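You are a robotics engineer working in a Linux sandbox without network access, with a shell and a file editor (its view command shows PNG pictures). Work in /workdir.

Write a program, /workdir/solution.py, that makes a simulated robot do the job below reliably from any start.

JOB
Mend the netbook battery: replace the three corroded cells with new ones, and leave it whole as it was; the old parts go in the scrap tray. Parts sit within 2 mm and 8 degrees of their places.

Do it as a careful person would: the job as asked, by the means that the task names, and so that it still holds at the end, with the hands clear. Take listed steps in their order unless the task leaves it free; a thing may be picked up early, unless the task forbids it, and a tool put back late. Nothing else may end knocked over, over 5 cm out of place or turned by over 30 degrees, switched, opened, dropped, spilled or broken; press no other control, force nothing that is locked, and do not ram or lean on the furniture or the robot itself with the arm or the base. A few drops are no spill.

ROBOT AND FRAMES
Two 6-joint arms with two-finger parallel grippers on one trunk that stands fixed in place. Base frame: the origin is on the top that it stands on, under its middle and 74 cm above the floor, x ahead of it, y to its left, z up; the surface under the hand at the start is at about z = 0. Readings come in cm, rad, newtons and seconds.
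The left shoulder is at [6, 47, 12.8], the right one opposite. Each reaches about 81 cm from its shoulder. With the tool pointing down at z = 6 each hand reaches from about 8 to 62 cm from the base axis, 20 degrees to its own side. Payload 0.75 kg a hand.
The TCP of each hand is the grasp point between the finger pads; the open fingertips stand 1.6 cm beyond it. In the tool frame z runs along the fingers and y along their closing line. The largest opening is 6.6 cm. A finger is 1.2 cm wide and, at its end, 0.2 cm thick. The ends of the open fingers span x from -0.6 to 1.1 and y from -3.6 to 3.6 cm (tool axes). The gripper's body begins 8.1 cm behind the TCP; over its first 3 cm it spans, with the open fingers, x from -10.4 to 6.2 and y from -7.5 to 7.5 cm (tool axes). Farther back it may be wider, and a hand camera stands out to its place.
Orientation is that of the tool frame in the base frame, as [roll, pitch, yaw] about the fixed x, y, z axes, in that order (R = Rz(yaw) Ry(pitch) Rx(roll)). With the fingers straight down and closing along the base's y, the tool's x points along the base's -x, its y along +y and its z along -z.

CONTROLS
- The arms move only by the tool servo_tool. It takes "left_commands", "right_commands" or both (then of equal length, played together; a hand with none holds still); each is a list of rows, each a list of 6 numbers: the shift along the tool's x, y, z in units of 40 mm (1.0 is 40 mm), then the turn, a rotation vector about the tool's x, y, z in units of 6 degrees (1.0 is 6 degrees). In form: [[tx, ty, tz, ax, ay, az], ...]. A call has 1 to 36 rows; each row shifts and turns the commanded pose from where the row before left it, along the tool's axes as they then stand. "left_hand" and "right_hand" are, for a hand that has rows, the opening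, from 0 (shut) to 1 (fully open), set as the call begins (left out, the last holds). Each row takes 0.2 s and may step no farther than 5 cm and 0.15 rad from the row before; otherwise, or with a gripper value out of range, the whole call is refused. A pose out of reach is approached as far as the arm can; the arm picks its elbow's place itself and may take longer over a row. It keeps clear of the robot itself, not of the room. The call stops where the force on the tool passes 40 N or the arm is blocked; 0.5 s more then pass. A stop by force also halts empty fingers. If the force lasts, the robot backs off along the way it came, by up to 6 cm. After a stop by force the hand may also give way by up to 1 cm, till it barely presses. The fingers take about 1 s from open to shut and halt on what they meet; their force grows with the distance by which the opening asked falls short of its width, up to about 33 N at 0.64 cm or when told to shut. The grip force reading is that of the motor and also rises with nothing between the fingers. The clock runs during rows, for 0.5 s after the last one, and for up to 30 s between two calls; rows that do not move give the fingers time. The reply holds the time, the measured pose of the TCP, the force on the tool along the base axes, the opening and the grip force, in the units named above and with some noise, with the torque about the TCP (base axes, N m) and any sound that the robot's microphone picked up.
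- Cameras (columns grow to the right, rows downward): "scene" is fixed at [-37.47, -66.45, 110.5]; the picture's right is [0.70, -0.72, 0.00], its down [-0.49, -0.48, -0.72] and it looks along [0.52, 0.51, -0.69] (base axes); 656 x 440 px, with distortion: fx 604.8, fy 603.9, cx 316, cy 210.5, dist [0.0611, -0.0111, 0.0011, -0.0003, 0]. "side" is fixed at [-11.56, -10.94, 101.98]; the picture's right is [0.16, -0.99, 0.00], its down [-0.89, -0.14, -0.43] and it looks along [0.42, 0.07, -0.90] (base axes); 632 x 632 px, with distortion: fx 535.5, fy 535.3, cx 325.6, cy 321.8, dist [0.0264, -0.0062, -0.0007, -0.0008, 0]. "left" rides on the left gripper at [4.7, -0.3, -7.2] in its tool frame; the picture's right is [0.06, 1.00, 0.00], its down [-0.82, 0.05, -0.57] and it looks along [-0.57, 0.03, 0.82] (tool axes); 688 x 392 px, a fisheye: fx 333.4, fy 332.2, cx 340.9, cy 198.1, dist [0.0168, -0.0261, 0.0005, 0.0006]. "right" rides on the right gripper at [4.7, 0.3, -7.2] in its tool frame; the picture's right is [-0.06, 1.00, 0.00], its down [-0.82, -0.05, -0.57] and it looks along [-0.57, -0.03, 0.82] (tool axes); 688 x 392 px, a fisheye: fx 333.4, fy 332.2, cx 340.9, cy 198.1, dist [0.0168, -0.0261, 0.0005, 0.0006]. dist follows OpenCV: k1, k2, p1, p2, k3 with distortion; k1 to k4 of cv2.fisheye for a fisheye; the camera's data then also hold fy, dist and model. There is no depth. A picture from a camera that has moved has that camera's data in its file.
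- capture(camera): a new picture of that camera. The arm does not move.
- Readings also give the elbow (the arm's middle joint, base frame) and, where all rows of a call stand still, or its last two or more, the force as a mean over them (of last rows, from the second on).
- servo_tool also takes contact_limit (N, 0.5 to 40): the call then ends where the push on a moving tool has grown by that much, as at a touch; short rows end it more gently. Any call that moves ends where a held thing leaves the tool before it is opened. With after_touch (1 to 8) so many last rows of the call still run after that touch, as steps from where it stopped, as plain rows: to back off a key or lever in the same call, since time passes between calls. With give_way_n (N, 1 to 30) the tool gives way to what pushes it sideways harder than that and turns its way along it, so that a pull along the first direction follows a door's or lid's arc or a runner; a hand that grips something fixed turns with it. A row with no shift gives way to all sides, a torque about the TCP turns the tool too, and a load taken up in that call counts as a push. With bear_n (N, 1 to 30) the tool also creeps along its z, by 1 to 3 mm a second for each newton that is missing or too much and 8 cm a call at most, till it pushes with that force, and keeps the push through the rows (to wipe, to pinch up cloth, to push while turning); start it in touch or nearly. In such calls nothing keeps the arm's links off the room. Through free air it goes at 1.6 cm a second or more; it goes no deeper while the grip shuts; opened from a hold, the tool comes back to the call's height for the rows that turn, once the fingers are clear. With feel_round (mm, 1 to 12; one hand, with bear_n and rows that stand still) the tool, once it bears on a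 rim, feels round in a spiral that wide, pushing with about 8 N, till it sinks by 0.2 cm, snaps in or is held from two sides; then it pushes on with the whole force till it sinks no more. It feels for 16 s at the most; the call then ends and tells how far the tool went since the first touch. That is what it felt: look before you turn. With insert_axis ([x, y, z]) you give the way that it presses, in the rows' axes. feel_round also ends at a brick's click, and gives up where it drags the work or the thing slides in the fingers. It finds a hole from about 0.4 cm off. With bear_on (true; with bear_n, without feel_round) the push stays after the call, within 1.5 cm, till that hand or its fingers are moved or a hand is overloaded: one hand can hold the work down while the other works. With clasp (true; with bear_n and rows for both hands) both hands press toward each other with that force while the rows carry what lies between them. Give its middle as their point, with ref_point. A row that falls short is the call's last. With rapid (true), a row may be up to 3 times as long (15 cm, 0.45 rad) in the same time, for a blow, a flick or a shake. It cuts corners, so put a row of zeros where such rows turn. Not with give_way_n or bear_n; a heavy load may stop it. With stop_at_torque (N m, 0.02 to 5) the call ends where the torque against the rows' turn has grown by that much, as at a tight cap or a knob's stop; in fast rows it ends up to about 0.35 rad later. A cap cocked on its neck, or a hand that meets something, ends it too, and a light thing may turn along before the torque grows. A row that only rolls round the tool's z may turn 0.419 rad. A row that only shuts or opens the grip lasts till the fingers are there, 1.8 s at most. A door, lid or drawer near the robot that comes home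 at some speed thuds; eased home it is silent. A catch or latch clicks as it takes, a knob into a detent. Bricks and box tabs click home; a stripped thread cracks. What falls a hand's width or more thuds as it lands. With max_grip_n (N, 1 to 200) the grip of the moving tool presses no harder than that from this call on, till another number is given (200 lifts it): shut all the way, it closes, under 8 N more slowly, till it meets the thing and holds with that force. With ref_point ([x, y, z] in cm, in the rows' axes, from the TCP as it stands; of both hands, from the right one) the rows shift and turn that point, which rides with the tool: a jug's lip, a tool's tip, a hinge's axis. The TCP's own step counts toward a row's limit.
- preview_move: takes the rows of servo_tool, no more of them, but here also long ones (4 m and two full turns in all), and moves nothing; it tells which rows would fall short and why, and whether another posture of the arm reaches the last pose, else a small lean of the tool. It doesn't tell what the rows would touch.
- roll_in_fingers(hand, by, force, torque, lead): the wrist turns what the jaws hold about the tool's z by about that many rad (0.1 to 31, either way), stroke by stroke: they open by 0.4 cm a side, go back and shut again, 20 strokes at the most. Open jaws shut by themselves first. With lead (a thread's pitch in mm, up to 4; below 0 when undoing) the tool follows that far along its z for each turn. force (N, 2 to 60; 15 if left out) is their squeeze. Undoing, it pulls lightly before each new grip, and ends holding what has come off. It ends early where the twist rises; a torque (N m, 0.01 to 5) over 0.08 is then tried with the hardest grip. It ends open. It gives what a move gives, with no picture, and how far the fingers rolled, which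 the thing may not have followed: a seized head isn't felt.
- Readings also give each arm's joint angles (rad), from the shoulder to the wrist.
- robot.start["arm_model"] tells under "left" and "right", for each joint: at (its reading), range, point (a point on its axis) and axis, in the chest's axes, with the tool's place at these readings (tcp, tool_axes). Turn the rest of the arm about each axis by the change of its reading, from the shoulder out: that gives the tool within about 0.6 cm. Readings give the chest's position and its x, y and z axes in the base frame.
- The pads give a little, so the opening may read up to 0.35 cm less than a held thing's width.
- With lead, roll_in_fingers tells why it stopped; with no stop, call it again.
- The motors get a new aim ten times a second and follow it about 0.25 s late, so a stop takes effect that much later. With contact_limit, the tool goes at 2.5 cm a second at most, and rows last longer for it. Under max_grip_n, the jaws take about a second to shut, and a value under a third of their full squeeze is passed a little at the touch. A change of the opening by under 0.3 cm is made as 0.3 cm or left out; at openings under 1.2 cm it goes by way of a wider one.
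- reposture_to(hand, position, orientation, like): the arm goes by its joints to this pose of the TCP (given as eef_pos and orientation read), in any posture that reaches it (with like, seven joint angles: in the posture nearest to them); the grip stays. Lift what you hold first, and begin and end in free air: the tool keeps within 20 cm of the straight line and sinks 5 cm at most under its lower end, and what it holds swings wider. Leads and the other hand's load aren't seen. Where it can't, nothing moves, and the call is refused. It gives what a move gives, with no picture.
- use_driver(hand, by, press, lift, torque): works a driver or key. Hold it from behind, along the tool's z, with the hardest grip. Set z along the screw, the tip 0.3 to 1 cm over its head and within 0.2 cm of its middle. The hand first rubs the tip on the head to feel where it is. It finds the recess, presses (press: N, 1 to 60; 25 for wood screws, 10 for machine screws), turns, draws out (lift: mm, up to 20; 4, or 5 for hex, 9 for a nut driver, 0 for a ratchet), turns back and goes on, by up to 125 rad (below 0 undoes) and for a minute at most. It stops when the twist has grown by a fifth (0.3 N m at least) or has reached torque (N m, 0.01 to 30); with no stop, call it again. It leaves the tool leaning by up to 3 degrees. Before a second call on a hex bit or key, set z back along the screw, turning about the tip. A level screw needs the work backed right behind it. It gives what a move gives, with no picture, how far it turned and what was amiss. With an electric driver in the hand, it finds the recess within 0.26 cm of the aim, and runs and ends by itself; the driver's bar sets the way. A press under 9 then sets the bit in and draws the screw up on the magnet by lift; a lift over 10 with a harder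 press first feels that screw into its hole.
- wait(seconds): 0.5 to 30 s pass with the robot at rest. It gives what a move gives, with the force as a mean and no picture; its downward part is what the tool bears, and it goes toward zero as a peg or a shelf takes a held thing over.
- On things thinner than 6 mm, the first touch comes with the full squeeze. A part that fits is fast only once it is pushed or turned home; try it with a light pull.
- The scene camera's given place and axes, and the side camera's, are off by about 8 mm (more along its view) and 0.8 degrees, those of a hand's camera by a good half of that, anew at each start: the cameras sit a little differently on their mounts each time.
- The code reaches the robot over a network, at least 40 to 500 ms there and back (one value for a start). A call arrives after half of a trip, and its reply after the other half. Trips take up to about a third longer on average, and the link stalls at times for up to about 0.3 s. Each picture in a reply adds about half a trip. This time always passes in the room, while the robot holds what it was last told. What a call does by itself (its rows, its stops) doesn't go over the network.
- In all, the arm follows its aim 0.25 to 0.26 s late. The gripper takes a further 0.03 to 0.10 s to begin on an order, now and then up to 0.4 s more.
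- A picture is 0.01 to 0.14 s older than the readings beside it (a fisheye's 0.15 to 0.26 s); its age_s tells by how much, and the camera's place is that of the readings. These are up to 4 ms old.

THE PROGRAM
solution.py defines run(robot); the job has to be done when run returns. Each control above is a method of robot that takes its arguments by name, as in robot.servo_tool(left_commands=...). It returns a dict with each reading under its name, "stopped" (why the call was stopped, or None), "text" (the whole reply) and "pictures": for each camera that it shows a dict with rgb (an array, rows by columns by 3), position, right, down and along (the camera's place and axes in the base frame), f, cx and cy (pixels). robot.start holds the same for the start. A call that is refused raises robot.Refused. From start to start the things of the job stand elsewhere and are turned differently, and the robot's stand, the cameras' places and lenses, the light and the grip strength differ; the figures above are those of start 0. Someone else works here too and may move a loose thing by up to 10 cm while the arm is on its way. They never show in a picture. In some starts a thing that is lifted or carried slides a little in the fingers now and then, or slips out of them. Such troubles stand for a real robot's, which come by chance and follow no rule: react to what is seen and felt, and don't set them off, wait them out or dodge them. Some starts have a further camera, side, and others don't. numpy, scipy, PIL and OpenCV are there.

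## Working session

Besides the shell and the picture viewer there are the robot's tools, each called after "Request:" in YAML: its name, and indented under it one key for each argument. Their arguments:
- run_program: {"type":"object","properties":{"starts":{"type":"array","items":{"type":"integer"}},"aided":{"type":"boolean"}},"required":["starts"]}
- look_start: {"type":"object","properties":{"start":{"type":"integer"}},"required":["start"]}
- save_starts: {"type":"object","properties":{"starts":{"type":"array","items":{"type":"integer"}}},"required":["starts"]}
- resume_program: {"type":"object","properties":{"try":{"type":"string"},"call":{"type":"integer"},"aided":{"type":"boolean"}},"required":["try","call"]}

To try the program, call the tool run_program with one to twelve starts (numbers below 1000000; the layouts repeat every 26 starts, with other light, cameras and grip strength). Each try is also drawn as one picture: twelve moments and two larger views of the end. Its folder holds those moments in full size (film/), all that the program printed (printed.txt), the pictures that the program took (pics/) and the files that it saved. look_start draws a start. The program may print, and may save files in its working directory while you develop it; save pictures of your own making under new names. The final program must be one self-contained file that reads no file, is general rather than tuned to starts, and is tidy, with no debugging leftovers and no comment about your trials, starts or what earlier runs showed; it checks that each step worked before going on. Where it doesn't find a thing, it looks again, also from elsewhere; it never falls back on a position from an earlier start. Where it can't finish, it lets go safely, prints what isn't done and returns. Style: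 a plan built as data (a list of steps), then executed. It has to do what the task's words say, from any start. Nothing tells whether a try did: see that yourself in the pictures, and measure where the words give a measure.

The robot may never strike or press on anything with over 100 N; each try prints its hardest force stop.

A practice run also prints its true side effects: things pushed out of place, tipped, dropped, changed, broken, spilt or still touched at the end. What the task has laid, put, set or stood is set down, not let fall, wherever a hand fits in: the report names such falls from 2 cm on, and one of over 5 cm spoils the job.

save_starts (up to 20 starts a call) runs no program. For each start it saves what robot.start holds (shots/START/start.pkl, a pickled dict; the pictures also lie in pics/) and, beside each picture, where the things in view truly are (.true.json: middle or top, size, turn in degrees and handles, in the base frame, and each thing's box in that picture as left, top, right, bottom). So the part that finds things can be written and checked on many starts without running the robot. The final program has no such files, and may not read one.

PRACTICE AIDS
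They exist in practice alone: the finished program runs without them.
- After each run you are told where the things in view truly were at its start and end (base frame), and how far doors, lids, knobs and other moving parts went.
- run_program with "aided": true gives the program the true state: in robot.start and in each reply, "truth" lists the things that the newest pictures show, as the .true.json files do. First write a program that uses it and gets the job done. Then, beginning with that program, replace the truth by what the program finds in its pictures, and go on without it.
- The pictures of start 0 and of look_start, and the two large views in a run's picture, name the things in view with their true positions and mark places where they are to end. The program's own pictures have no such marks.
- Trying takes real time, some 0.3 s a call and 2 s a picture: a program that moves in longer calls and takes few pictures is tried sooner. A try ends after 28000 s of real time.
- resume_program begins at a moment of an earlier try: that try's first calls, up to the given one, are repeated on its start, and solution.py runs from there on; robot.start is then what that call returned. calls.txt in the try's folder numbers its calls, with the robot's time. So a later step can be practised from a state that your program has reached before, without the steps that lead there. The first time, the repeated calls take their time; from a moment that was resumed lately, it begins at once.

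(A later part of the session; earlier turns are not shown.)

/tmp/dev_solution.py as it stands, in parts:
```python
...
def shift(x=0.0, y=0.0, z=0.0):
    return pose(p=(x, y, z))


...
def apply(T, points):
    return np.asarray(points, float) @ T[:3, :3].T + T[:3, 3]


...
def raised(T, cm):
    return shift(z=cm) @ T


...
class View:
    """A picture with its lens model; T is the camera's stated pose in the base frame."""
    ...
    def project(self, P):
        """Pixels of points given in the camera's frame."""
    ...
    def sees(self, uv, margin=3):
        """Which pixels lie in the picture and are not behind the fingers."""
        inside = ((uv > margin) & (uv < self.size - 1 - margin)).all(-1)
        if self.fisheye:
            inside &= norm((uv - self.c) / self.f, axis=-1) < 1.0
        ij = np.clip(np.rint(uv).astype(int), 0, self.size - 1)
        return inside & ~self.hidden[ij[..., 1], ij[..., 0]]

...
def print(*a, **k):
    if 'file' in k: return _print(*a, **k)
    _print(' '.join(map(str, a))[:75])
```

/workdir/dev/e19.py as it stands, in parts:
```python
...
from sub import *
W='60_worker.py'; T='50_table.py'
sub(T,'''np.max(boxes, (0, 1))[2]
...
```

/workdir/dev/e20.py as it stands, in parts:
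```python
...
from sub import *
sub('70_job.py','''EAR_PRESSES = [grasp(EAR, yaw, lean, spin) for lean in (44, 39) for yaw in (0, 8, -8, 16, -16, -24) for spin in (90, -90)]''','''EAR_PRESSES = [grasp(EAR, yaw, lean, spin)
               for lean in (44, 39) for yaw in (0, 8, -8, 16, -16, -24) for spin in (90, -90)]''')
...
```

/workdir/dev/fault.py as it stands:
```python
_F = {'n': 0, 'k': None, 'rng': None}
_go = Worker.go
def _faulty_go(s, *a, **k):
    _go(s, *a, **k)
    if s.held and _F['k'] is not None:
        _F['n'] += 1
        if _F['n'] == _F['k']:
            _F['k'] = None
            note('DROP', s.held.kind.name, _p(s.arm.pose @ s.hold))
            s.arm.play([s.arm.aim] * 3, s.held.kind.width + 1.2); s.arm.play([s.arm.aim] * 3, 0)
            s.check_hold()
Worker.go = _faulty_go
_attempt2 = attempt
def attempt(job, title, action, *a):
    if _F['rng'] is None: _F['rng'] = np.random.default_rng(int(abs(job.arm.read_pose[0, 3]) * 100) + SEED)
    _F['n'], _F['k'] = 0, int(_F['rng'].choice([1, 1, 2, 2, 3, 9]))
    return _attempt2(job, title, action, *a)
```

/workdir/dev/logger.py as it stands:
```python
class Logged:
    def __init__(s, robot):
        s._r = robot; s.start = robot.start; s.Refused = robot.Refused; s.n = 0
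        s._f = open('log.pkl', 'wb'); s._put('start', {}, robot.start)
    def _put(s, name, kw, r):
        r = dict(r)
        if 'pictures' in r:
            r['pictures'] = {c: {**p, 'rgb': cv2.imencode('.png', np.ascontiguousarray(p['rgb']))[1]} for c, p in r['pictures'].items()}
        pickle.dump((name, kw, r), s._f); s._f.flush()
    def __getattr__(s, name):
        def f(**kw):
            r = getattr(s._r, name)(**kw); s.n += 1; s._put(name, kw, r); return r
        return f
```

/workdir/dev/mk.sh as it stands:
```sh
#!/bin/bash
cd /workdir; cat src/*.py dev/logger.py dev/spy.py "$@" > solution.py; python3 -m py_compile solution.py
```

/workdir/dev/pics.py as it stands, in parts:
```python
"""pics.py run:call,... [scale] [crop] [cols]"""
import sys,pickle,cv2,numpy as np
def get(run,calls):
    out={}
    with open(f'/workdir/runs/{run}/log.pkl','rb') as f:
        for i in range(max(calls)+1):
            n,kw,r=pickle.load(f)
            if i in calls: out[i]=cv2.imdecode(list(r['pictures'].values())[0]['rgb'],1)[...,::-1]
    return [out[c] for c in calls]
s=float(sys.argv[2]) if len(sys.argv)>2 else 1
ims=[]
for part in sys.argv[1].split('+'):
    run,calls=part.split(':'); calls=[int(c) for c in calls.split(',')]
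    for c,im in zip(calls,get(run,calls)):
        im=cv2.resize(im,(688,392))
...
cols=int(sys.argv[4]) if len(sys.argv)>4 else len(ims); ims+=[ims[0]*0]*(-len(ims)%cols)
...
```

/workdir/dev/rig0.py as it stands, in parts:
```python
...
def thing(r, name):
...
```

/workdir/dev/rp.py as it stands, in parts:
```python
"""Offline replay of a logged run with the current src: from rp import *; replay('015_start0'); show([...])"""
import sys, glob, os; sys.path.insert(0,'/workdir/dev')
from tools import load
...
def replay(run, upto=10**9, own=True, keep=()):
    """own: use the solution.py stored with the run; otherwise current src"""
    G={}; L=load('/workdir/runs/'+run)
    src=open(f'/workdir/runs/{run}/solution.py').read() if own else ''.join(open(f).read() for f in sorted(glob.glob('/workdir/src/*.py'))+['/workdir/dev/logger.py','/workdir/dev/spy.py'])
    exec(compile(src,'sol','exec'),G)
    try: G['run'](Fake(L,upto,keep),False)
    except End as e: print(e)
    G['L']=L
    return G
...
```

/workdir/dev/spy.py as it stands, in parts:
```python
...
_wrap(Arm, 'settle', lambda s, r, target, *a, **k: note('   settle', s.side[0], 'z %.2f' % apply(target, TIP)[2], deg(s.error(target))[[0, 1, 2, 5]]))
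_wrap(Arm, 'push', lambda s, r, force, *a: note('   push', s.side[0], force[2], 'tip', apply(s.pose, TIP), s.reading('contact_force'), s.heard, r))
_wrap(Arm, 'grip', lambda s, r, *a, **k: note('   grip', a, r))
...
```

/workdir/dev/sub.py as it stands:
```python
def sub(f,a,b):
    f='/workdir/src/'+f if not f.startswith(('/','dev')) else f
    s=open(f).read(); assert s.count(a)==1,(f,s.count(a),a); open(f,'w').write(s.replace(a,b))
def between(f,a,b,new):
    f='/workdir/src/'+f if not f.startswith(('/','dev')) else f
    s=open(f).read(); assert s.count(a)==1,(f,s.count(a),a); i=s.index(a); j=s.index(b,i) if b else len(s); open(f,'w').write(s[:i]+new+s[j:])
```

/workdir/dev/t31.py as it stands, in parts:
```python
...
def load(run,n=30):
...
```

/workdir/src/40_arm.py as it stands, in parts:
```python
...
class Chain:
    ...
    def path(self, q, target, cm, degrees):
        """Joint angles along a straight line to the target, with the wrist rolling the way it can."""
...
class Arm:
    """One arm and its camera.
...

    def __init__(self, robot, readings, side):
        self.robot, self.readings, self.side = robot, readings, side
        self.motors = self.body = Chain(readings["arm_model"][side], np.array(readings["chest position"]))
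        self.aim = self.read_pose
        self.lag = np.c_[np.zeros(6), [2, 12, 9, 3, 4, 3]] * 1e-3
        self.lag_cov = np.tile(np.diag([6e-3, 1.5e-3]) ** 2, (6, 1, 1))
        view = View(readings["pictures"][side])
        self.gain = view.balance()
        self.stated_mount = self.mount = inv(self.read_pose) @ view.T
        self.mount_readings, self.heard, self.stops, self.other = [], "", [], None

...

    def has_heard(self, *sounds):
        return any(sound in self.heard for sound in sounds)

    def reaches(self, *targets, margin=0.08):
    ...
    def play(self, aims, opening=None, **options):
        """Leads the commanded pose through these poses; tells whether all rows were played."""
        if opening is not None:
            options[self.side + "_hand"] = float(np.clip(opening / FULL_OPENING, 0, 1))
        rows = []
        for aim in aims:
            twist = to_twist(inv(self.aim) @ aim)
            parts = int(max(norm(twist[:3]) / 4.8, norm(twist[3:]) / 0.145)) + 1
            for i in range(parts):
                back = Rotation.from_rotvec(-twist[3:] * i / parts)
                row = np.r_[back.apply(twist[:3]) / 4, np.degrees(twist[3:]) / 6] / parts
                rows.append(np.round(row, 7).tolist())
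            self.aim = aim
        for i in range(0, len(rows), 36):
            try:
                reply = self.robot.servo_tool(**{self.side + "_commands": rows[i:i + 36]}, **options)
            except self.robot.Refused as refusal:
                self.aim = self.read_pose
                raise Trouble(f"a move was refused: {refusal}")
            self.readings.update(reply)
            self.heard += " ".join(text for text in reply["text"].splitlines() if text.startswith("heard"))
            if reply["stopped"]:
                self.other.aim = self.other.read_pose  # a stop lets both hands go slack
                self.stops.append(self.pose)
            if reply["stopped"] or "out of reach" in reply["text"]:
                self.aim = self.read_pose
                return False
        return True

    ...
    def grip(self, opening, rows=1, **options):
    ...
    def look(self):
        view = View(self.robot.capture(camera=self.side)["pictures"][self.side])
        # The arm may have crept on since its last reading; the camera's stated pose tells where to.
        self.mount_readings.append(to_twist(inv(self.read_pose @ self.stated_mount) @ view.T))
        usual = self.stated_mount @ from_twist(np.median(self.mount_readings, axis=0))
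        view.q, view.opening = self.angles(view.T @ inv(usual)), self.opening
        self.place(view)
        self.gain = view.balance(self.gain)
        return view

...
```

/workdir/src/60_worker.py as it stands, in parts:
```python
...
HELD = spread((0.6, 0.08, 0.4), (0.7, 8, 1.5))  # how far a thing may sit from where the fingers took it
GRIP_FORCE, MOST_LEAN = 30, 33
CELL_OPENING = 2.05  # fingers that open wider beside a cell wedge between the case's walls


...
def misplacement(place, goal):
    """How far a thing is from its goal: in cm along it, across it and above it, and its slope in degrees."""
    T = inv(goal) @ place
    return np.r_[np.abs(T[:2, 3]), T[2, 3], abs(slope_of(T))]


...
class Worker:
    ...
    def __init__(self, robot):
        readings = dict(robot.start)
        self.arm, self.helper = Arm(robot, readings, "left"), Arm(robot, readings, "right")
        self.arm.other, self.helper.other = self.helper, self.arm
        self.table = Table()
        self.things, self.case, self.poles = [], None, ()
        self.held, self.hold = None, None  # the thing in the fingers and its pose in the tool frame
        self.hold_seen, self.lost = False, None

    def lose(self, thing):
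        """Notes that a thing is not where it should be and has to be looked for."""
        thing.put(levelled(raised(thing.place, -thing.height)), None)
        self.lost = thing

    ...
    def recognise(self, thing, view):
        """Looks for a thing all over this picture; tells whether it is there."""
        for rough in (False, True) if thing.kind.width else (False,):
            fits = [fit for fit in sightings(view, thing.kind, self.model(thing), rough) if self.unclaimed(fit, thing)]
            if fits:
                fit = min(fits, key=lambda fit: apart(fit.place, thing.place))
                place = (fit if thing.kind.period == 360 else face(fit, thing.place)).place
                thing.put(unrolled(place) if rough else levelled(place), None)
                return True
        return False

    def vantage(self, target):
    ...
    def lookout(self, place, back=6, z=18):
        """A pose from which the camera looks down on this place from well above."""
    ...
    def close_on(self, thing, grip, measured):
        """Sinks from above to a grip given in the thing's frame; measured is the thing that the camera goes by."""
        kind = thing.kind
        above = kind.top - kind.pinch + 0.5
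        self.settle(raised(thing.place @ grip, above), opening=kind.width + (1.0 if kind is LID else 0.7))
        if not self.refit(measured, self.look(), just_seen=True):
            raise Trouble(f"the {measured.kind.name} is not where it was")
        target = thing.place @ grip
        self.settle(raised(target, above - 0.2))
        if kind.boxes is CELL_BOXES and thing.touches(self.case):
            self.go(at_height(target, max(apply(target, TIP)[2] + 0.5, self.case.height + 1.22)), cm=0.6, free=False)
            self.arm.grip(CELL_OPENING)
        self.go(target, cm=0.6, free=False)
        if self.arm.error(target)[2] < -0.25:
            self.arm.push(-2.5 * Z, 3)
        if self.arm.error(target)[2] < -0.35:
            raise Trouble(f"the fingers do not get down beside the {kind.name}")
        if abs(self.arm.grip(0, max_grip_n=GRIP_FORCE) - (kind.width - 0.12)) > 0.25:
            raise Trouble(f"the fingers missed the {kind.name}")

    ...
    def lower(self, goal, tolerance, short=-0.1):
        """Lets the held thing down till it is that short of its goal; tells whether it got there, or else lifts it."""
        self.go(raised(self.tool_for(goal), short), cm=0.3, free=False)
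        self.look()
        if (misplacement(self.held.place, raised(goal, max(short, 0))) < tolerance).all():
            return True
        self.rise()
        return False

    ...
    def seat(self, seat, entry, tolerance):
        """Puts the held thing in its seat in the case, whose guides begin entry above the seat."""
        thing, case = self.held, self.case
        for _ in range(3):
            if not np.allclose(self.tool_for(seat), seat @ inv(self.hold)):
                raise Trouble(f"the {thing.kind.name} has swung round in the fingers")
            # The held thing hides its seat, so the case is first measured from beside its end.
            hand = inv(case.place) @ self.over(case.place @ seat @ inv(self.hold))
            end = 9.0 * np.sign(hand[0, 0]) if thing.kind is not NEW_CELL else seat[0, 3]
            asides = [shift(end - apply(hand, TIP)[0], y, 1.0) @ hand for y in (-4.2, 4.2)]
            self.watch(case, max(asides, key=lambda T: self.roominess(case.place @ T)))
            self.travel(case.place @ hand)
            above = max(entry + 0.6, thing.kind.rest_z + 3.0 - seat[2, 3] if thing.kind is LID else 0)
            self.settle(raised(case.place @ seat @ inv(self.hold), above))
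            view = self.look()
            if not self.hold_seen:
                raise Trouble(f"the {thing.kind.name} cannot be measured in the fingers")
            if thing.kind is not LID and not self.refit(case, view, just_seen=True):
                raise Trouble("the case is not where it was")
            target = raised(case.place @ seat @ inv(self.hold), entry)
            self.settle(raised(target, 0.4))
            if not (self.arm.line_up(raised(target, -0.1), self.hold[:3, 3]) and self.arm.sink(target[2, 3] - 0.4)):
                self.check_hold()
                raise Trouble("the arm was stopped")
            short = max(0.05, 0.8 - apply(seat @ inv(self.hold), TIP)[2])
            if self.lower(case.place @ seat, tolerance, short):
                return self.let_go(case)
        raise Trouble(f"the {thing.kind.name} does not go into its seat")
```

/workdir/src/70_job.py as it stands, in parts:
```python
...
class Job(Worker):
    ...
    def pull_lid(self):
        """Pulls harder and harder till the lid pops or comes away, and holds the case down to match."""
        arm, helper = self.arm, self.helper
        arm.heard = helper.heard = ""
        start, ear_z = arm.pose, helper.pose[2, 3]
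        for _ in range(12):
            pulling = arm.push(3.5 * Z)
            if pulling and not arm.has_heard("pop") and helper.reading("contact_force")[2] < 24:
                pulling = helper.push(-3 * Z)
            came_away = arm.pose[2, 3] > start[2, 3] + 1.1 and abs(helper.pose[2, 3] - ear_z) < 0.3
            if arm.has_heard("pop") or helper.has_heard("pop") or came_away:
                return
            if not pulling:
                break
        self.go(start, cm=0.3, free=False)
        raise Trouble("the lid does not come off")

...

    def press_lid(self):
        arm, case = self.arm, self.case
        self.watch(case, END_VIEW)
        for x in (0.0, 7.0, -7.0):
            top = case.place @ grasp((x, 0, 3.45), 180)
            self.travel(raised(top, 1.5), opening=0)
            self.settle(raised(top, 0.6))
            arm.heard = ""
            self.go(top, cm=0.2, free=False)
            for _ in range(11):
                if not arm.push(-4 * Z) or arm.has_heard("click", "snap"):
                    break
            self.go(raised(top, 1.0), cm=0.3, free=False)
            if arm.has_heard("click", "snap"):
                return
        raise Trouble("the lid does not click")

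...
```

Request:
resume_program:
  try: "035_start152"
  call: 347

```text
start 152: the program ran to its end; ended at 539 s after 8 calls; force stops 3, the hardest at 44 N; side effects: pack case was pushed out of place; pack lid is still touched; picture: runs/036_start152/film.png
truly, at the start (base frame, cm): green cell middle [45.6, 36.5, 0.9], turned -81.0 degrees; green cell middle [20.6, 41.4, 0.9], turned -119.0 degrees; green cell middle [39.6, 12.2, 0.9], turned -90.0 degrees; battery lid middle [30.6, 18.0, 2.2], turned -90.0 degrees; scrap tray top [24.6, -7.5, 0.4], turned -114.0 degrees; cell rest middle [32.6, 41.5, 0.7], turned -90.0 degrees; battery case middle [30.6, 18.0, 1.4], turned -90.0 degrees; battery leaflet middle [58.0, 9.4, 13.3], turned -81.0 degrees
truly, at the end (base frame, cm): green cell middle [34.0, 13.8, 1.1], turned -89.0 degrees; green cell middle [33.9, 20.7, 1.1], turned -89.0 degrees; green cell middle [34.0, 7.0, 1.1], turned -89.0 degrees; battery lid middle [33.9, 13.8, 2.3], turned -90.0 degrees; corroded cell middle [24.5, -7.3, 1.3], turned -123.0 degrees; corroded cell middle [27.3, -8.9, 1.3], turned -113.0 degrees; corroded cell middle [22.1, -6.7, 1.3], turned -114.0 degrees; scrap tray top [24.8, -7.6, 0.4], turned -113.0 degrees; battery case middle [33.9, 13.8, 1.4], turned -89.0 degrees; battery leaflet middle [58.0, 9.4, 13.3], turned -81.0 degrees; scrap tray middle [24.8, -7.6, 1.2], turned -113.0 degrees; cell rest middle [32.6, 41.5, 0.7], turned -90.0 degrees
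None [-2.0, 2.8, 3.5] [30.72, 18.09, 5.09] []
None [-1.1, 1.6, 22.6] [31.0, 17.74, 5.06] []
None [-1.6, 3.0, 28.7] [31.07, 17.69, 5.06] []
None [-3.0, 2.6, 34.5] [31.14, 17.54, 5.08] []
None [0.0, -0.2, 36.1] [31.17, 17.49, 5.08] []
stopped in row 3 (left hand): the force on the tool passed its limit at 44 N (the readings [-0.1, 1.0, 0.1] [31.46, 17.11, 5.09] ['stops so far: 1, the hardest at 44 N']
stopped in row 5 (left hand): the force on the tool passed its limit at 43 N (the readings [0.3, -1.7, -0.5] [32.47, 15.85, 5.1] ['stops so far: 2, the hardest at 44 N']
stopped in row 4 (left hand): the force on the tool passed its limit at 44 N (the readings [4.6, -3.1, -1.0] [33.59, 14.48, 5.11] ['stops so far: 3, the hardest at 44 N']
```

```bash
cd /workdir; grep -A2 "STEP press the lid" runs/035_start157/notes.txt runs/035_start156/notes.txt | cut -c1-160 | head -12; grep -A2 "STEP look the work" runs/035_start156/notes.txt | cut -c1-100; python3 dev/pics.py 035_start152:25,344,384+035_start157:25+035_start156:25 2 280,10,420,300 5
```

```text
runs/035_start157/notes.txt:[454] STEP press the lid till it clicks t 920
runs/035_start157/notes.txt-[456]   refit battery OK (21.39 16.46 0.12 y-89.8 p0.0) sh 1.00 iv 1.00 n 340 sd [0.02 0.02 0.02] d [ 0.05  0.07  0.12 -0.27  0.05 -
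runs/035_start157/notes.txt-[458]    settle l z 4.17 [-0.04  0.04 -0.09  0.06]
--
runs/035_start157/notes.txt:[499] STEP press the lid till it clicks t 992
runs/035_start157/notes.txt-[501]   refit battery OK (21.36 16.47 0.13 y-89.0 p0.0) sh 1.00 iv 1.00 n 340 sd [0.02 0.02 0.02] d [-0.01 -0.03  0.13 -0.29  0.01  
runs/035_start157/notes.txt-[503]    settle l z 4.18 [-0.06  0.04 -0.11 -0.15]
--
runs/035_start157/notes.txt:[547] STEP press the lid till it clicks t 1070
runs/035_start157/notes.txt-[549]   refit battery OK (21.29 16.57 0.10 y-89.8 p0.0) sh 1.00 iv 1.00 n 339 sd [0.02 0.02 0.02] d [-0.1  -0.07  0.1  -0.31  0.03 -
runs/035_start157/notes.txt-[552]    settle l z 4.15 [ 0.1  -0.1  -0.04 -0.1 ]
--
[342] STEP look the work over t 464
[345]   refit battery OK (26.81 18.02 -0.03 y-87.9 p0.0) sh 1.00 iv 0.91 n 309 sd [0.02 0.02 0.03] d
[347]   refit scrap tray OK (26.58 -5.36 -0.10 y62.8 p0.0) sh 1.00 iv 1.00 n 160 sd [0.01 0.01 0.03]
```

View /workdir/view/a.png

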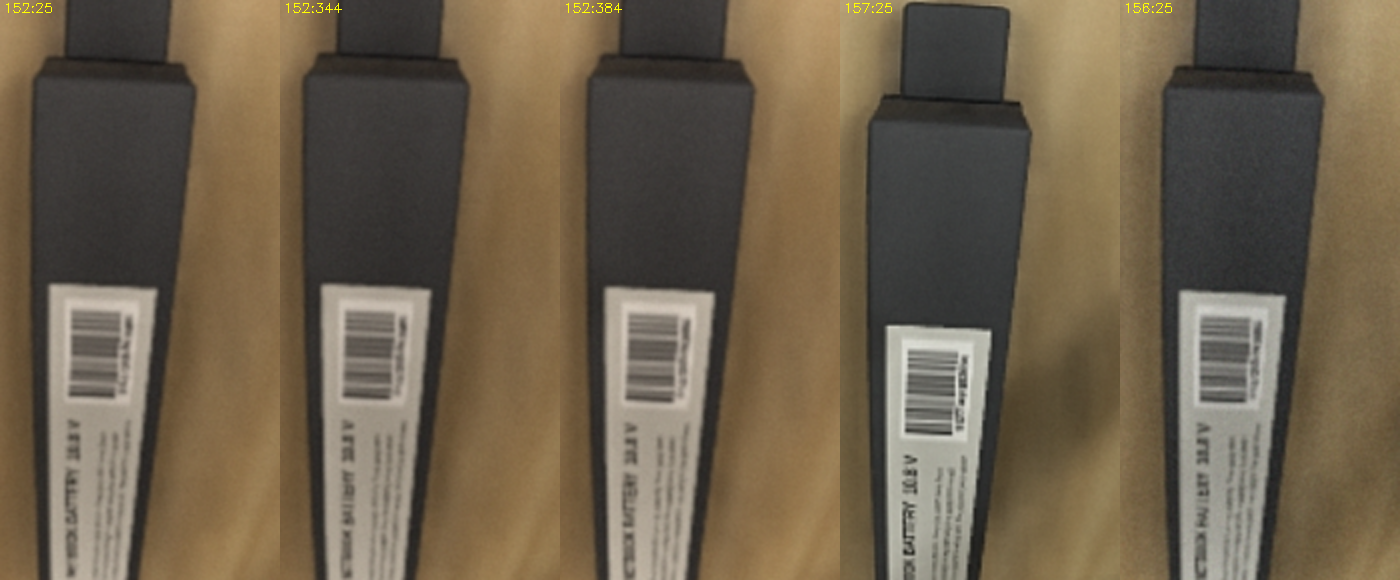

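```bash
cd /workdir; cat > dev/t35.py <<'E'
import sys,pickle,glob,numpy as np
for run in sys.argv[1:]:
    out=[]
    with open(f'/workdir/runs/{run}/log.pkl','rb') as f:
        i=0
        while True:
            try: n,kw,r=pickle.load(f)
            except EOFError: break
            out+=[f'{i}:{l[7:]}' for l in r.get('text','').splitlines() if l.startswith('heard')]; i+=1
    print(run,out)
E
python3 dev/t35.py 035_start152 035_start157 035_start156 035_start154 035_start158 035_start142; for s in 156 154 142 157; do echo $s; awk '/STEP press/{k++} k==1&&/push l/{gsub(/[][]/," "); printf "%s@%s(%s,%s) ", $8,$11,$9,$10; n++; if(n>9)exit}' runs/035_start$s/notes.txt; echo; done; for s in 152 157 156 154 142 158 159 155; do grep -A1 -E "STEP (press the lid|look the work)" runs/035_start$s/notes.txt | grep refit | sed -E 's/ sh.* d / /' | cut -c1-120| sed -n '1p;$p' | sed "s/^/$s /"; done
```

```text
035_start152 ['54:pop', '341:snap']
035_start157 ['58:pop', '453:snap']
035_start156 ['55:pop', '341:snap']
035_start154 ['56:pop', '375:snap']
035_start158 ['58:pop', '341:snap']
035_start142 ['55:pop', '338:snap']
156
3.56@9.5(-1.1,1.6) 3.55@13.2(-0.5,0.9) 3.54@17.7(0.2,0.6) 3.54@23.9(1.2,-1.) 3.52@26.1(1.4,-1.2) 3.42@30.(1.7,-2.3) 
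154
3.55@3.9(-1.8,4.8) 3.54@5.9(-3.3,4.3) 3.53@12.7(-1.1,1.2) 3.52@15.6(0.4,-1.9) 3.5@18.9(-2.8,4.8) 3.51@24.4(-2.,2.5) 3.49@27.5(1.1,-1.3) 3.42@29.7(-0.3,0.6) 
142
3.54@9.5(-2.3,3.8) 3.53@12.8(-1.8,1.5) 3.52@15.3(-3.4,4.5) 3.52@18.5(-4.5,5.1) 3.51@23.(-0.7,0.5) 3.47@26.(0.2,-0.1) 3.41@31.9(2.8,-3.7) 
157
3.56@6.(0.5,0.6) 3.55@8.5(-0.3,1.9) 3.55@17.(1.5,-3.6) 3.54@21.2(1.5,-2.3) 3.55@21.2(-0.5,-1.1) 3.55@28.9(2.1,-5.2) 3.55@27.9(-2.1,3.9) 3.54@40.3(2.,-2.3) 3.56@-1.(-3.5,3.9) 3.53@8.(-0.5,-0.2) 
152 [344]   refit battery OK (30.41 17.29 0.08 y-89.7 p0.0) [-0.06 -0.03  0.08  0.15  0.19 -0.18]
152 [475]   refit battery OK (30.31 17.21 0.09 y-89.6 p0.0) [ 0.04 -0.03  0.09  0.11  0.17  0.02]
157 [456]   refit battery OK (21.39 16.46 0.12 y-89.8 p0.0) [ 0.05  0.07  0.12 -0.27  0.05 -0.12]
157 [597]   refit battery OK (21.26 16.62 0.12 y-89.8 p0.0) [-0.05 -0.03  0.12 -0.31  0.04 -0.  ]
156 [332]   refit battery OK (26.85 18.01 0.08 y-87.9 p0.0) [-0.    0.07  0.08 -0.03  0.17 -0.05]
156 [345]   refit battery OK (26.81 18.02 -0.03 y-87.9 p0.0) [-0.01 -0.04 -0.03  0.06  0.15  0.04]
154 [362]   refit battery OK (29.94 17.83 0.03 y-87.5 p0.0) [ 0.06 -0.01  0.03 -0.15  0.13  0.04]
154 [379]   refit battery OK (29.92 17.85 -0.04 y-87.5 p0.0) [-0.02 -0.02 -0.04 -0.11  0.09 -0.01]
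142 [328]   refit battery OK (31.05 17.55 0.10 y-90.4 p0.0) [ 0.01 -0.05  0.1   0.12  0.09 -0.05]
142 [342]   refit battery OK (30.88 17.74 0.01 y-90.5 p0.0) [-0.2  -0.18  0.01 -0.04  0.03 -0.02]
158 [332]   refit battery OK (30.97 17.67 0.11 y-88.8 p0.0) [0.01 0.02 0.11 0.09 0.22 0.22]
158 [345]   refit battery OK (30.97 17.67 -0.01 y-88.8 p0.0) [-0.   -0.   -0.01  0.    0.15  0.02]
159 [347]   refit battery OK (34.59 23.22 0.10 y-88.4 p0.0) [ 0.06  0.06  0.1   0.15  0.17 -0.07]
159 [359]   refit battery OK (34.49 23.26 0.00 y-88.4 p0.0) [-0.05 -0.09  0.   -0.02  0.1   0.02]
155 [412]   refit battery OK (30.49 17.38 0.11 y-89.1 p0.0) [ 0.12  0.01  0.11 -0.17  0.14  0.06]
155 [421]   refit battery OK (30.47 17.39 -0.01 y-89.1 p0.0) [-0.02 -0.02 -0.01  0.03  0.09 -0.  ]
```

```bash
cd /workdir; cat > dev/t36.py <<'E'
import sys,pickle,glob,numpy as np
np.set_printoptions(precision=2,suppress=True)
for part in sys.argv[1:]:
    run,a,b=part.split(':'); print(run)
    with open(f'/workdir/runs/{run}/log.pkl','rb') as f:
        for i in range(int(b)+1):
            n,kw,r=pickle.load(f)
            if i>=int(a) and 'left_eef_pos' in r:
                print(i,n,len(kw.get('left_commands',[])),kw.get('left_hand'),'t',r['clock'],r['left_eef_pos'],r['left_contact_force'],r['left_wrist_torque'],r['left_opening'],r['left_grip_force'],[l for l in r['text'].splitlines() if 'heard' in l])
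E
python3 dev/t36.py 035_start152:337:343 035_start157:449:455 035_start156:325:331; grep -B6 "STEP press" runs/035_start157/notes.txt | head -7 | cut -c1-150
```

```text
035_start152
337 servo_tool 4 None t 504.4 [30.86, 14.74, 4.14] [1.0, 0.6, 1.8] [0.23, 0.26, 0.03] 3.49 31.7 []
338 servo_tool 5 None t 506.2 [30.8, 14.79, 3.68] [-2.8, 2.9, 4.0] [-0.03, 0.04, -0.01] 3.49 31.7 []
339 servo_tool 4 None t 507.7 [30.81, 14.79, 3.19] [-2.3, 2.4, 5.4] [0.24, -0.04, -0.05] 3.49 31.9 []
341 servo_tool 3 0.6287878787878789 t 509.6 [30.76, 14.84, 3.08] [0.8, -2.2, 4.5] [0.29, 0.16, 0.0] 4.18 0.0 ['heard: snap']
342 servo_tool 8 None t 511.9 [30.57, 15.0, 7.4] [0.1, -0.1, -5.7] [-0.27, -0.23, -0.02] 4.18 0.0 []
343 servo_tool 5 1.0 t 513.7 [30.67, 8.43, 10.33] [-6.3, 9.7, -2.1] [-0.34, -0.08, -0.03] 6.59 0.1 []
035_start157
449 servo_tool 4 None t 911.4 [21.39, 14.33, 3.99] [-0.6, -0.2, -1.4] [-0.08, 0.01, 0.13] 3.47 32.1 []
450 servo_tool 5 None t 913.4 [21.36, 14.41, 3.44] [0.1, -0.4, 4.3] [0.12, 0.08, -0.04] 3.47 31.7 []
451 servo_tool 4 None t 915.2 [21.52, 14.41, 2.99] [-0.4, -0.4, 7.8] [0.44, 0.21, -0.18] 3.47 31.5 []
453 servo_tool 3 0.6287878787878789 t 917.7 [21.56, 14.47, 2.87] [1.2, -0.7, 4.6] [0.12, 0.25, -0.04] 4.17 0.0 ['heard: snap']
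454 servo_tool 8 None t 920.3 [21.81, 14.52, 7.28] [0.6, -0.4, -6.6] [-0.29, -0.14, 0.1] 4.17 0.1 []
455 servo_tool 6 1.0 t 922.5 [21.37, 7.84, 10.25] [-4.0, 10.9, -2.3] [-0.27, -0.01, 0.02] 6.58 0.0 []
035_start156
325 servo_tool 4 None t 443.2 [26.05, 15.19, 4.18] [1.4, -1.1, 2.1] [0.19, 0.28, 0.02] 3.49 31.6 []
326 servo_tool 5 None t 444.8 [26.07, 15.27, 3.73] [0.5, -0.1, 3.9] [0.3, 0.14, -0.07] 3.49 30.3 []
327 servo_tool 4 None t 446.1 [26.11, 15.22, 3.31] [0.7, -1.2, 7.4] [0.53, 0.17, 0.0] 3.49 31.4 []
329 servo_tool 3 0.6287878787878789 t 447.7 [26.04, 15.27, 3.08] [-3.4, 4.7, 2.1] [-0.24, -0.13, 0.04] 4.19 0.1 []
330 servo_tool 8 None t 449.9 [26.05, 15.23, 7.72] [0.6, -1.9, -7.2] [-0.17, -0.24, -0.01] 4.19 0.0 []
331 servo_tool 5 1.0 t 451.4 [26.05, 8.61, 10.57] [-4.7, 10.9, -1.8] [-0.32, -0.08, 0.02] 6.59 0.0 []
[439]    settle l z 2.99 [-0.09  0.03  0.   -0.51]
[449]    lineup [ 0.02  0.16 -0.27  0.9   0.31  0.2 ]
[450]    sink dz 0.06 [ 0.06  0.05  0.26  0.35 -0.02  0.17] [ 0.1 -0.4  4.3]
[452]   hold lid w 3.47 sh 1.00 iv 0.47 n 129 sd [0.01 0.02 0.02] d [-0.01 -0.    0.04 -0.02  0.69  0.01]
[452]   lower True (21.32 16.51 0.91 y-89.7 p0.0) [0.08 0.1  0.1  0.19]
[453]    grip (4.15,) 4.17
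[454] STEP press the lid till it clicks t 920
```

```bash
cd /workdir; cat > solution.py <<'E'
def run(robot):
    def show(r):
        print(r["stopped"] and r["stopped"][:90], r["left_contact_force"], r["left_eef_pos"], r["left_opening"], [l for l in r["text"].splitlines() if "heard" in l])
    show(robot.servo_tool(left_commands=[[0] * 6] * 3, left_hand=0))
    show(robot.servo_tool(left_commands=[[0, 0, -0.1, 0, 0, 0]] * 12 + [[0] * 6] * 5))
    robot.capture(camera="left")
E
```

```text
(no output)
```

Request:
resume_program:
  try: "035_start152"
  call: 341

```text
start 152: the program ran to its end; ended at 516 s after 3 calls; force stops 0; side effects: pack case was pushed out of place; pack lid is still touched; picture: runs/037_start152/film.png
truly, at the start (base frame, cm): green cell middle [45.6, 36.5, 0.9], turned -81.0 degrees; green cell middle [20.6, 41.4, 0.9], turned -119.0 degrees; green cell middle [39.6, 12.2, 0.9], turned -90.0 degrees; battery lid middle [30.6, 18.0, 2.2], turned -90.0 degrees; scrap tray top [24.6, -7.5, 0.4], turned -114.0 degrees; cell rest middle [32.6, 41.5, 0.7], turned -90.0 degrees; battery case middle [30.6, 18.0, 1.4], turned -90.0 degrees; battery leaflet middle [58.0, 9.4, 13.3], turned -81.0 degrees
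truly, at the end (base frame, cm): green cell middle [30.4, 18.1, 4.6], turned -90.0 degrees; green cell middle [30.2, 25.0, 4.7], turned -90.0 degrees; green cell middle [30.3, 11.2, 4.5], turned -90.0 degrees; battery lid middle [30.3, 18.1, 5.7], turned -90.0 degrees; corroded cell middle [24.5, -7.3, 1.3], turned -123.0 degrees; corroded cell middle [27.3, -8.9, 1.3], turned -113.0 degrees; corroded cell middle [22.1, -6.7, 1.3], turned -114.0 degrees; scrap tray top [24.8, -7.6, 0.4], turned -113.0 degrees; battery case middle [30.3, 18.1, 4.8], turned -90.0 degrees; scrap tray middle [24.8, -7.6, 1.2], turned -113.0 degrees; cell rest middle [32.6, 41.5, 0.7], turned -90.0 degrees; battery leaflet middle [58.0, 9.4, 13.3], turned -81.0 degrees
None [-1.7, 1.4, 4.8] [30.75, 14.81, 3.07] 3.49 []
None [1.6, -1.8, -10.0] [30.39, 15.27, 6.44] 3.49 []
```

```bash
cd /workdir; cat > /tmp/e.py <<'E'
import sys; sys.path.insert(0,'/workdir/dev')
from sub import *
sub('40_arm.py','def __init__(self, robot, readings, side):\n        self.robot, self.readings, self.side = robot, readings, side',
 'def __init__(self, robot, readings, sounds, side):\n        self.robot, self.readings, self.sounds, self.side = robot, readings, sounds, side')
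sub('40_arm.py','self.mount_readings, self.heard, self.stops, self.other = [], "", [], None','self.mount_readings, self.stops, self.other = [], [], None')
sub('40_arm.py','''    def has_heard(self, *sounds):
        return any(sound in self.heard for sound in sounds)
''','''    def listen(self, reply):
        self.sounds += [text for text in reply.get("text", "").splitlines() if text.startswith("heard")]
        return reply
''')
sub('40_arm.py','''            self.readings.update(reply)
            self.heard += " ".join(text for text in reply["text"].splitlines() if text.startswith("heard"))
''','''            self.readings.update(self.listen(reply))
''')
sub('40_arm.py','View(self.robot.capture(camera=self.side)["pictures"]','View(self.listen(self.robot.capture(camera=self.side))["pictures"]')
sub('60_worker.py','''        readings = dict(robot.start)
        self.arm, self.helper = Arm(robot, readings, "left"), Arm(robot, readings, "right")
''','''        readings, self.sounds = dict(robot.start), []
        self.arm, self.helper = (Arm(robot, readings, self.sounds, side) for side in ("left", "right"))
''')
sub('60_worker.py','''    def lose(self, thing):
''','''    def has_heard(self, *words):
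        """Whether one of these sounds has come since a thing was last gripped."""
        return any(word in sound for word in words for sound in self.sounds)

    def lose(self, thing):
''')
sub('60_worker.py','''        if abs(self.arm.grip(0, max_grip_n''','''        self.sounds.clear()
        if abs(self.arm.grip(0, max_grip_n''')
sub('60_worker.py','''        if (misplacement(self.held.place, raised(goal, max(short, 0))) < tolerance).all():
''','''        if self.has_heard(*CLICKS) or (misplacement(self.held.place, raised(goal, max(short, 0))) < tolerance).all():
''')
sub('60_worker.py','GRIP_FORCE, MOST_LEAN = 30, 33\n','GRIP_FORCE, MOST_LEAN = 30, 33\nCLICKS = ("click", "snap")\n')
sub('70_job.py','        arm.heard = helper.heard = ""\n','')
sub('70_job.py','not arm.has_heard("pop") and','not self.has_heard("pop") and')
sub('70_job.py','if arm.has_heard("pop") or helper.has_heard("pop") or came_away','if self.has_heard("pop") or came_away')
sub('70_job.py','            arm.heard = ""\n','')
sub('70_job.py','or arm.has_heard("click", "snap"):','or self.has_heard(*CLICKS):')
sub('70_job.py','if arm.has_heard("click", "snap"):','if self.has_heard(*CLICKS):')
sub('70_job.py','    def press_lid(self):\n','    def press_lid(self):\n        """Presses harder and harder till the lid clicks, which it may have done as it was put on."""\n')
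sub('dev/spy.py','s.heard, r))',"' '.join(s.sounds), r))")
E
python3 /tmp/e.py; dev/mk.sh; awk 'length>120' src/*.py; grep -n "heard" src/*.py dev/fault.py | cut -c1-80; sed -n '/STEP put the lid on/,/STEP press/p' runs/035_start157/notes.txt | grep -E "refit|recognise|STEP|lower|TROUBLE" | sed -E 's/ sd \[[^]]*\]//; s/ d \[.*//' | cut -c1-110; grep "refit lid" runs/035_start157/notes.txt | head -1 | cut -c1-80;  python3 dev/rp.py 035_start157 338,389 0.8
```

```text
src/40_arm.py:138:        self.sounds += [text for text in reply.get("text", "")
src/60_worker.py:72:    def has_heard(self, *words):
src/60_worker.py:321:        if self.has_heard(*CLICKS) or (misplacement(self.he
src/70_job.py:128:            if pulling and not self.has_heard("pop") and helpe
src/70_job.py:131:            if self.has_heard("pop") or came_away:
src/70_job.py:312:                if not arm.push(-4 * Z) or self.has_heard(*CLI
src/70_job.py:315:            if self.has_heard(*CLICKS):
[323] STEP put the lid on t 676
[325]   refit case OK (21.28 16.50 0.03 y-89.4 p0.0) sh 1.00 iv 1.00 n 201
[328]   refit lid OK (7.08 15.93 0.01 y-70.4 p0.0) sh 1.00 iv 0.78 n 214
[330]   refit lid OK (7.11 15.93 -0.01 y-70.4 p0.0) sh 1.00 iv 0.70 n 192
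[338]   refit case FAIL (21.28 16.50 0.03 y-89.4 p0.0) sh 0.94 iv 0.14 n 27
[341]   recognise case False (21.28 16.50 0.03 y-89.4 p0.0)
[343]   recognise case False (21.28 16.50 0.03 y-89.4 p0.0)
[345]   recognise case False (21.28 16.50 0.03 y-89.4 p0.0)
[347]   recognise case False (21.28 16.50 0.03 y-89.4 p0.0)
[349]   recognise case False (21.28 16.50 0.03 y-89.4 p0.0)
[351]   recognise case False (21.28 16.50 0.03 y-89.4 p0.0)
[353]   recognise case False (21.28 16.50 0.03 y-89.4 p0.0)
[355]   recognise case False (21.28 16.50 0.03 y-89.4 p0.0)
[357]   recognise case False (21.28 16.50 0.03 y-89.4 p0.0)
[359]   recognise case False (21.28 16.50 0.03 y-89.4 p0.0)
[359] TROUBLE the case is not to be found ['put_lid_on:1658', 'seat:1339', 'watch:1232', 'find:1220']
[364]   lower True (10.00 -5.00 0.00 y-110.1 p0.0) [0.02 0.19 0.11 0.75]
[367]   refit lid OK (10.17 -5.11 -0.05 y-109.7 p0.0) sh 1.00 iv 0.86 n 237
[367] STEP put the lid on t 767
[369]   refit case OK (21.25 16.52 0.05 y-89.5 p0.0) sh 1.00 iv 1.00 n 200
[371]   refit lid FAIL (10.17 -5.11 -0.05 y-109.7 p0.0) sh 0.05 iv 0.85 n 109
[373]   recognise lid False (10.17 -5.11 -0.05 y-109.7 p0.0)
[375]   recognise lid True (7.24 -10.58 -0.05 y-109.4 p0.0)
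[375] TROUBLE a pose is out of reach ['put_lid_on:1657', 'take:1275', 'watch:1229', 'travel:1120', 'go:1084', 
[375] STEP put the lid on t 786
[377]   refit case OK (21.25 16.52 0.04 y-89.4 p0.0) sh 1.00 iv 1.00 n 200
[379]   refit lid OK (7.21 -10.51 -0.06 y-109.4 p0.0) sh 1.00 iv 0.76 n 208
[381]   refit lid OK (7.20 -10.48 -0.05 y-109.4 p0.0) sh 1.00 iv 0.70 n 191
[389]   refit case FAIL (21.25 16.52 0.04 y-89.4 p0.0) sh 0.94 iv 0.14 n 28
[391]   recognise case False (21.25 16.52 0.04 y-89.4 p0.0)
[393]   recognise case False (21.25 16.52 0.04 y-89.4 p0.0)
[395]   recognise case False (21.25 16.52 0.04 y-89.4 p0.0)
[397]   recognise case False (21.25 16.52 0.04 y-89.4 p0.0)
[399]   recognise case False (21.25 16.52 0.04 y-89.4 p0.0)
[401]   recognise case False (21.25 16.52 0.04 y-89.4 p0.0)
[403]   recognise case False (21.25 16.52 0.04 y-89.4 p0.0)
[405]   recognise case False (21.25 16.52 0.04 y-89.4 p0.0)
[407]   recognise case False (21.25 16.52 0.04 y-89.4 p0.0)
[409]   recognise case False (21.25 16.52 0.04 y-89.4 p0.0)
[409] TROUBLE the case is not to be found ['put_lid_on:1658', 'seat:1339', 'watch:1232', 'find:1220']
[414]   lower True (13.00 8.00 0.00 y-89.3 p0.0) [0.27 0.16 0.03 0.37]
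[417]   refit lid OK (13.17 7.71 -0.01 y-89.4 p0.0) sh 1.00 iv 0.78 n 214
[417] STEP put the lid on t 858
[419]   refit case OK (21.26 16.51 0.03 y-89.4 p0.0) sh 0.99 iv 1.00 n 199
[421]   refit lid OK (13.15 7.71 -0.02 y-89.4 p0.0) sh 1.00 iv 0.78 n 214
[424]   refit lid OK (13.15 7.72 -0.01 y-89.4 p0.0) sh 1.00 iv 0.70 n 191
[433]   refit case OK (21.32 16.51 0.01 y-89.7 p0.0) sh 0.95 iv 0.17 n 33
[452]   lower True (21.32 16.51 0.91 y-89.7 p0.0) [0.08 0.1  0.1  0.19]
[454] STEP press the lid till it clicks t 920
[72]   refit lid OK (7.10 15.91 0.07 y-70.4 p0.0) sh 1.00 iv 0.62 n 171 sd [0.02
put the lid on: the case is not to be found
put the lid on: a pose is out of reach
log ends
```

View /workdir/view/a.png

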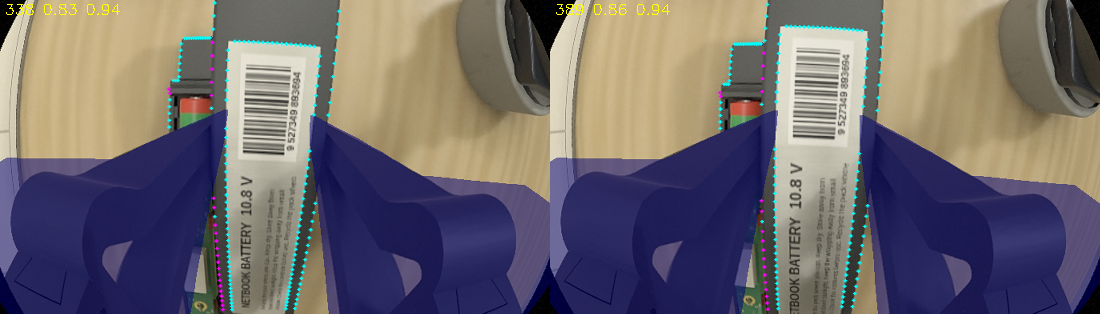

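```bash
cd /workdir; for w in "put the board back" "put the lid on"; do echo $w; for d in runs/03[1235]_*; do awk -v w="STEP $w" -v n=${d#runs/*_start} '$0~w{k=1} k&&/grip \(0/{g=1} g&&/refit case/{gsub(/[][]/," "); print $15"/"$17"/"$18"("n")"; exit}' $d/notes.txt; done | sort -n | tr '\n' ' '; echo; done; python3 - <<'E'
import pickle,glob,collections
c=collections.Counter()
for f in sorted(glob.glob('/workdir/cache/*.pkl')):
    d=pickle.load(open(f,'rb'))[0]; c[(tuple(d['size']),round(d['f'][0],-1),round(d['c'][1],-1))]+=1
print(c)
E
```

```text
put the board back
41/0.02/0.06(152) 42/0.02/0.05(130) 42/0.02/0.06(137) 42/0.02/0.06(143) 43/0.02/0.05(138) 43/0.02/0.06(147) 44/0.02/0.05(121) 44/0.02/0.05(144) 45/0.02/0.02(146) 45/0.02/0.05(123) 45/0.02/0.05(132) 45/0.02/0.05(145) 45/0.02/0.06(156) 46/0.02/0.05(151) 47/0.02/0.05(134) 47/0.02/0.05(141) 47/0.02/0.05(154) 47/0.02/0.06(159) 48/0.02/0.05(113) 48/0.02/0.05(140) 48/0.02/0.05(142) 49/0.02/0.05(153) 49/0.02/0.05(155) 50/0.02/0.05(149) 50/0.02/0.05(158) 51/0.02/0.05(157) 54/0.02/0.02(136) 59/0.02/0.02(150) 66/0.02/0.02(135) 72/0.02/0.02(139) 74/0.02/0.02(131) 91/0.02/0.02(148) 92/0.02/0.02(148) 172/0.03/0.01(106) 
put the lid on
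27/0.03/0.12(157) 41/0.03/0.05(144) 43/0.03/0.05(141) 43/0.03/0.05(151) 45/0.03/0.05(140) 46/0.03/0.04(158) 47/0.03/0.03(143) 47/0.03/0.04(156) 48/0.03/0.04(142) 49/0.03/0.03(130) 51/0.03/0.03(137) 51/0.03/0.03(138) 51/0.03/0.03(145) 51/0.03/0.04(153) 52/0.03/0.03(147) 52/0.03/0.03(154) 52/0.03/0.03(155) 52/0.03/0.04(159) 53/0.03/0.03(146) 54/0.03/0.03(134) 54/0.03/0.03(136) 54/0.03/0.03(152) 54/0.03/0.04(135) 55/0.03/0.03(139) 55/0.03/0.04(150) 59/0.03/0.03(131) 61/0.02/0.03(149) 61/0.03/0.03(148) 66/0.01/0.03(132) 173/0.03/0.01(106) 179/0.02/0.01(123) 202/0.02/0.01(148) 
Counter({((np.int64(688), np.int64(392)), np.float64(330.0), np.float64(200.0)): 61})
```

```bash
cd /workdir; cat > dev/t37.py <<'E'
import sys; sys.path.insert(0,'/workdir/dev')
from rp import *
import numpy as np
for run,c in (('035_start157',338),('035_start157',304),('035_start151',None)):
    if c is None:
        import re
        t=open(f'runs/{run}/notes.txt').read(); t=t[t.index('STEP put the lid on'):]; t=t[t.index('grip (0'):]; c=int(re.search(r'\[(\d+)\]   refit case',t).group(1))
    G=replay(run,c,keep=(c,))
    F=[f for f in G['FITS'] if f[0]==c]
    if not F: print('none',c); continue
    _,v,model,f=F[-1]; inv=np.linalg.inv; sh=G['shift']; ap=G['apply']
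    tip=ap(inv(f.T)@inv(v.T)@v.tool,G['TIP']); print(run,c,'tip in case',tip.round(1),'n',f.count, 'lean',round(G['slope_of'](v.tool)))
    for dx in (0,-1,-2,-3):
        row=[]
        for dz in (0,2):
          for dy in (0,0.5,1,1.5,2,3):
            T=f.T@sh(-dx*np.sign(tip[0]),-dy*np.sign(tip[1]),-dz); E=model(inv(T)[:3,3]); s=v.sees(v.project(ap(T,E.P)))
            row.append('%3d/%d'%(s.sum(),(s&(np.abs(E.along[:,1])>0.7)).sum()))
          row.append('|')
        print(dx,*row)
E
grep -A12 "STEP put the board back" runs/035_start157/notes.txt | grep "refit case" | cut -c1-20; python3 dev/t37.py | grep -v "log ends"
```

```text
[295]   refit case O
[308]   refit case O
[311]   refit case O
035_start157 338 tip in case [ 9.1 -3.9  5.6] n 27 lean 22
0  28/15  32/18  53/20  81/21  78/22  70/22 |  25/11  28/15  33/19  65/20  84/21  77/22 |
-1  31/14  36/18  53/20  87/21  83/22  74/22 |  28/11  31/15  36/18  67/20  91/21  82/22 |
-2  33/14  38/18  54/20  87/21  89/22  81/22 |  31/11  33/14  38/18  66/20  95/21  88/22 |
-3  23/3  24/3  36/3  63/4  67/5  58/5 |  25/3  24/3  30/7  54/11  92/15  93/22 |
none 304
put corroded cell 1 in the scrap tray: the corroded cell slipped out of the
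035_start151 331 tip in case [ 8.9 -4.2  5.5] n 43 lean 0
0  44/17  45/17  60/21  97/16  89/13  67/6 |  42/13  44/15  44/16  59/17  92/13  77/6 |
-1  41/15  43/17  55/18  93/15  85/11  59/5 |  42/13  42/14  42/15  55/16  92/13  75/5 |
-2  36/14  35/15  43/14  81/11  74/9  34/5 |  35/11  34/13  36/14  44/11  76/8  59/4 |
-3  31/13  33/14  40/13  74/9  62/4  26/0 |  32/10  32/12  32/12  41/10  72/6  41/0 |
```

```bash
cd /workdir; for s in 142 154; do grep -E "push|STOP" runs/035_start$s/notes.txt | head -11 | cut -c1-90; done; python3 - <<'E'
import pickle
for s,c in ((142,55),(154,56),(156,55)):
    f=open(f'/workdir/runs/035_start{s}/log.pkl','rb'); L=[pickle.load(f) for _ in range(c+1)]
    print(s,[(L[i][2]['right_contact_force'],L[i][2]['right_eef_pos'][2]) for i in range(c-3,c+1)])
E
```

```text
[39]    push r -14.0 tip [31.14  6.29  1.11] [ 2.3  4.4 19.4]  True
[48]    push l 3.5 tip [31.03  7.97  1.56] [-1.4  2.5  4.3]  True
[49]    push r -3.0 tip [31.18  6.22  1.11] [ 1.3  1.3 23.1]  True
[50]    push l 3.5 tip [31.02  7.93  1.57] [-3.8  3.  -1. ]  True
[51]    push r -3.0 tip [31.18  6.21  1.11] [ 3.7  5.3 27.6]  True
[52]    push l 3.5 tip [31.03  7.91  1.58] [-0.2  2.7 -1.6]  True
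[53]    push l 3.5 tip [31.04  7.89  1.59] [-3.2  4.1 -8. ]  True
[54]    push l 3.5 tip [31.04  7.88  1.6 ] [ -6.4   8.  -13.5]  True
[55]    STOP left stopped in row 2 (right hand): the force on the tool passed its limit at
[55]    push l 3.5 tip [31.14  7.77  1.77] [-1.8  2.3  0.5] heard: pop False
[332]    push l -4.0 tip [31.   17.45  3.54] [-2.3  3.8  9.5]  True
[40]    push r -14.0 tip [30.24  6.65  1.02] [ 1.3  3.2 16.7]  True
[50]    push l 3.5 tip [30.3   8.63  1.46] [ 2.8 -3.2  2.7]  True
[51]    push r -3.0 tip [30.22  6.61  1.01] [-0.8  2.4 21.9]  True
[52]    push l 3.5 tip [30.3   8.61  1.48] [-0.2  0.6 -1.4]  True
[53]    push r -3.0 tip [30.22  6.59  1.07] [-1.3  3.3 24. ]  True
[54]    push l 3.5 tip [30.3   8.59  1.47] [-3.4  4.7 -8.6]  True
[55]    push l 3.5 tip [30.29  8.58  1.5 ] [ 2.4 -1.7 -9.3]  True
[56]    STOP left stopped in row 2 (right hand): the force on the tool passed its limit at
[56]    push l 3.5 tip [30.38  8.49  1.66] [0.4 0.  0.3] heard: pop False
[368]    push l -4.0 tip [29.91 17.9   3.55] [-1.8  4.8  3.9]  True
[369]    push l -4.0 tip [29.93 17.88  3.54] [-3.3  4.3  5.9]  True
142 [([0.3, 1.1, 25.9], 1.56), ([1.6, 1.3, 26.8], 1.56), ([0.3, 0.7, 27.8], 1.56), ([3.1, 2.8, 2.0], 1.55)]
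154 [([-1.3, 3.3, 24.0], 2.0), ([-0.3, 3.4, 24.4], 2.0), ([0.6, 3.0, 25.2], 2.0), ([1.1, 3.1, 0.1], 2.04)]
156 [([-0.6, 1.1, 27.3], 1.91), ([-0.9, 0.3, 28.1], 1.91), ([-1.0, -0.5, 27.6], 1.91), ([-0.2, -1.1, 29.2], 1.89)]
```

```bash
cd /workdir; cat > /tmp/e.py <<'E'
import sys; sys.path.insert(0,'/workdir/dev')
from sub import *
sub('60_worker.py','''            end = 9.0 * np.sign(hand[0, 0]) if thing.kind is not NEW_CELL else seat[0, 3]
            asides = [shift(end - apply(hand, TIP)[0], y, 1.0) @ hand for y in (-4.2, 4.2)]
''','''            end = seat[0, 3] if thing.kind is NEW_CELL else 9.0 * np.sign(hand[0, 0])
            side = 4.2 if thing.kind is NEW_CELL else 3.9 + thing.kind.half[1]
            asides = [shift(end - apply(hand, TIP)[0], y, 1.0) @ hand for y in (-side, side)]
''')
sub('60_worker.py','''                    return T
        return target
''','''                    return T
        return target if self.arm.reaches(target, margin=0.02) else self.lookout(target)
''')
E
python3 /tmp/e.py; dev/mk.sh; awk 'length>120' src/*.py
```

```text
(no output)
```

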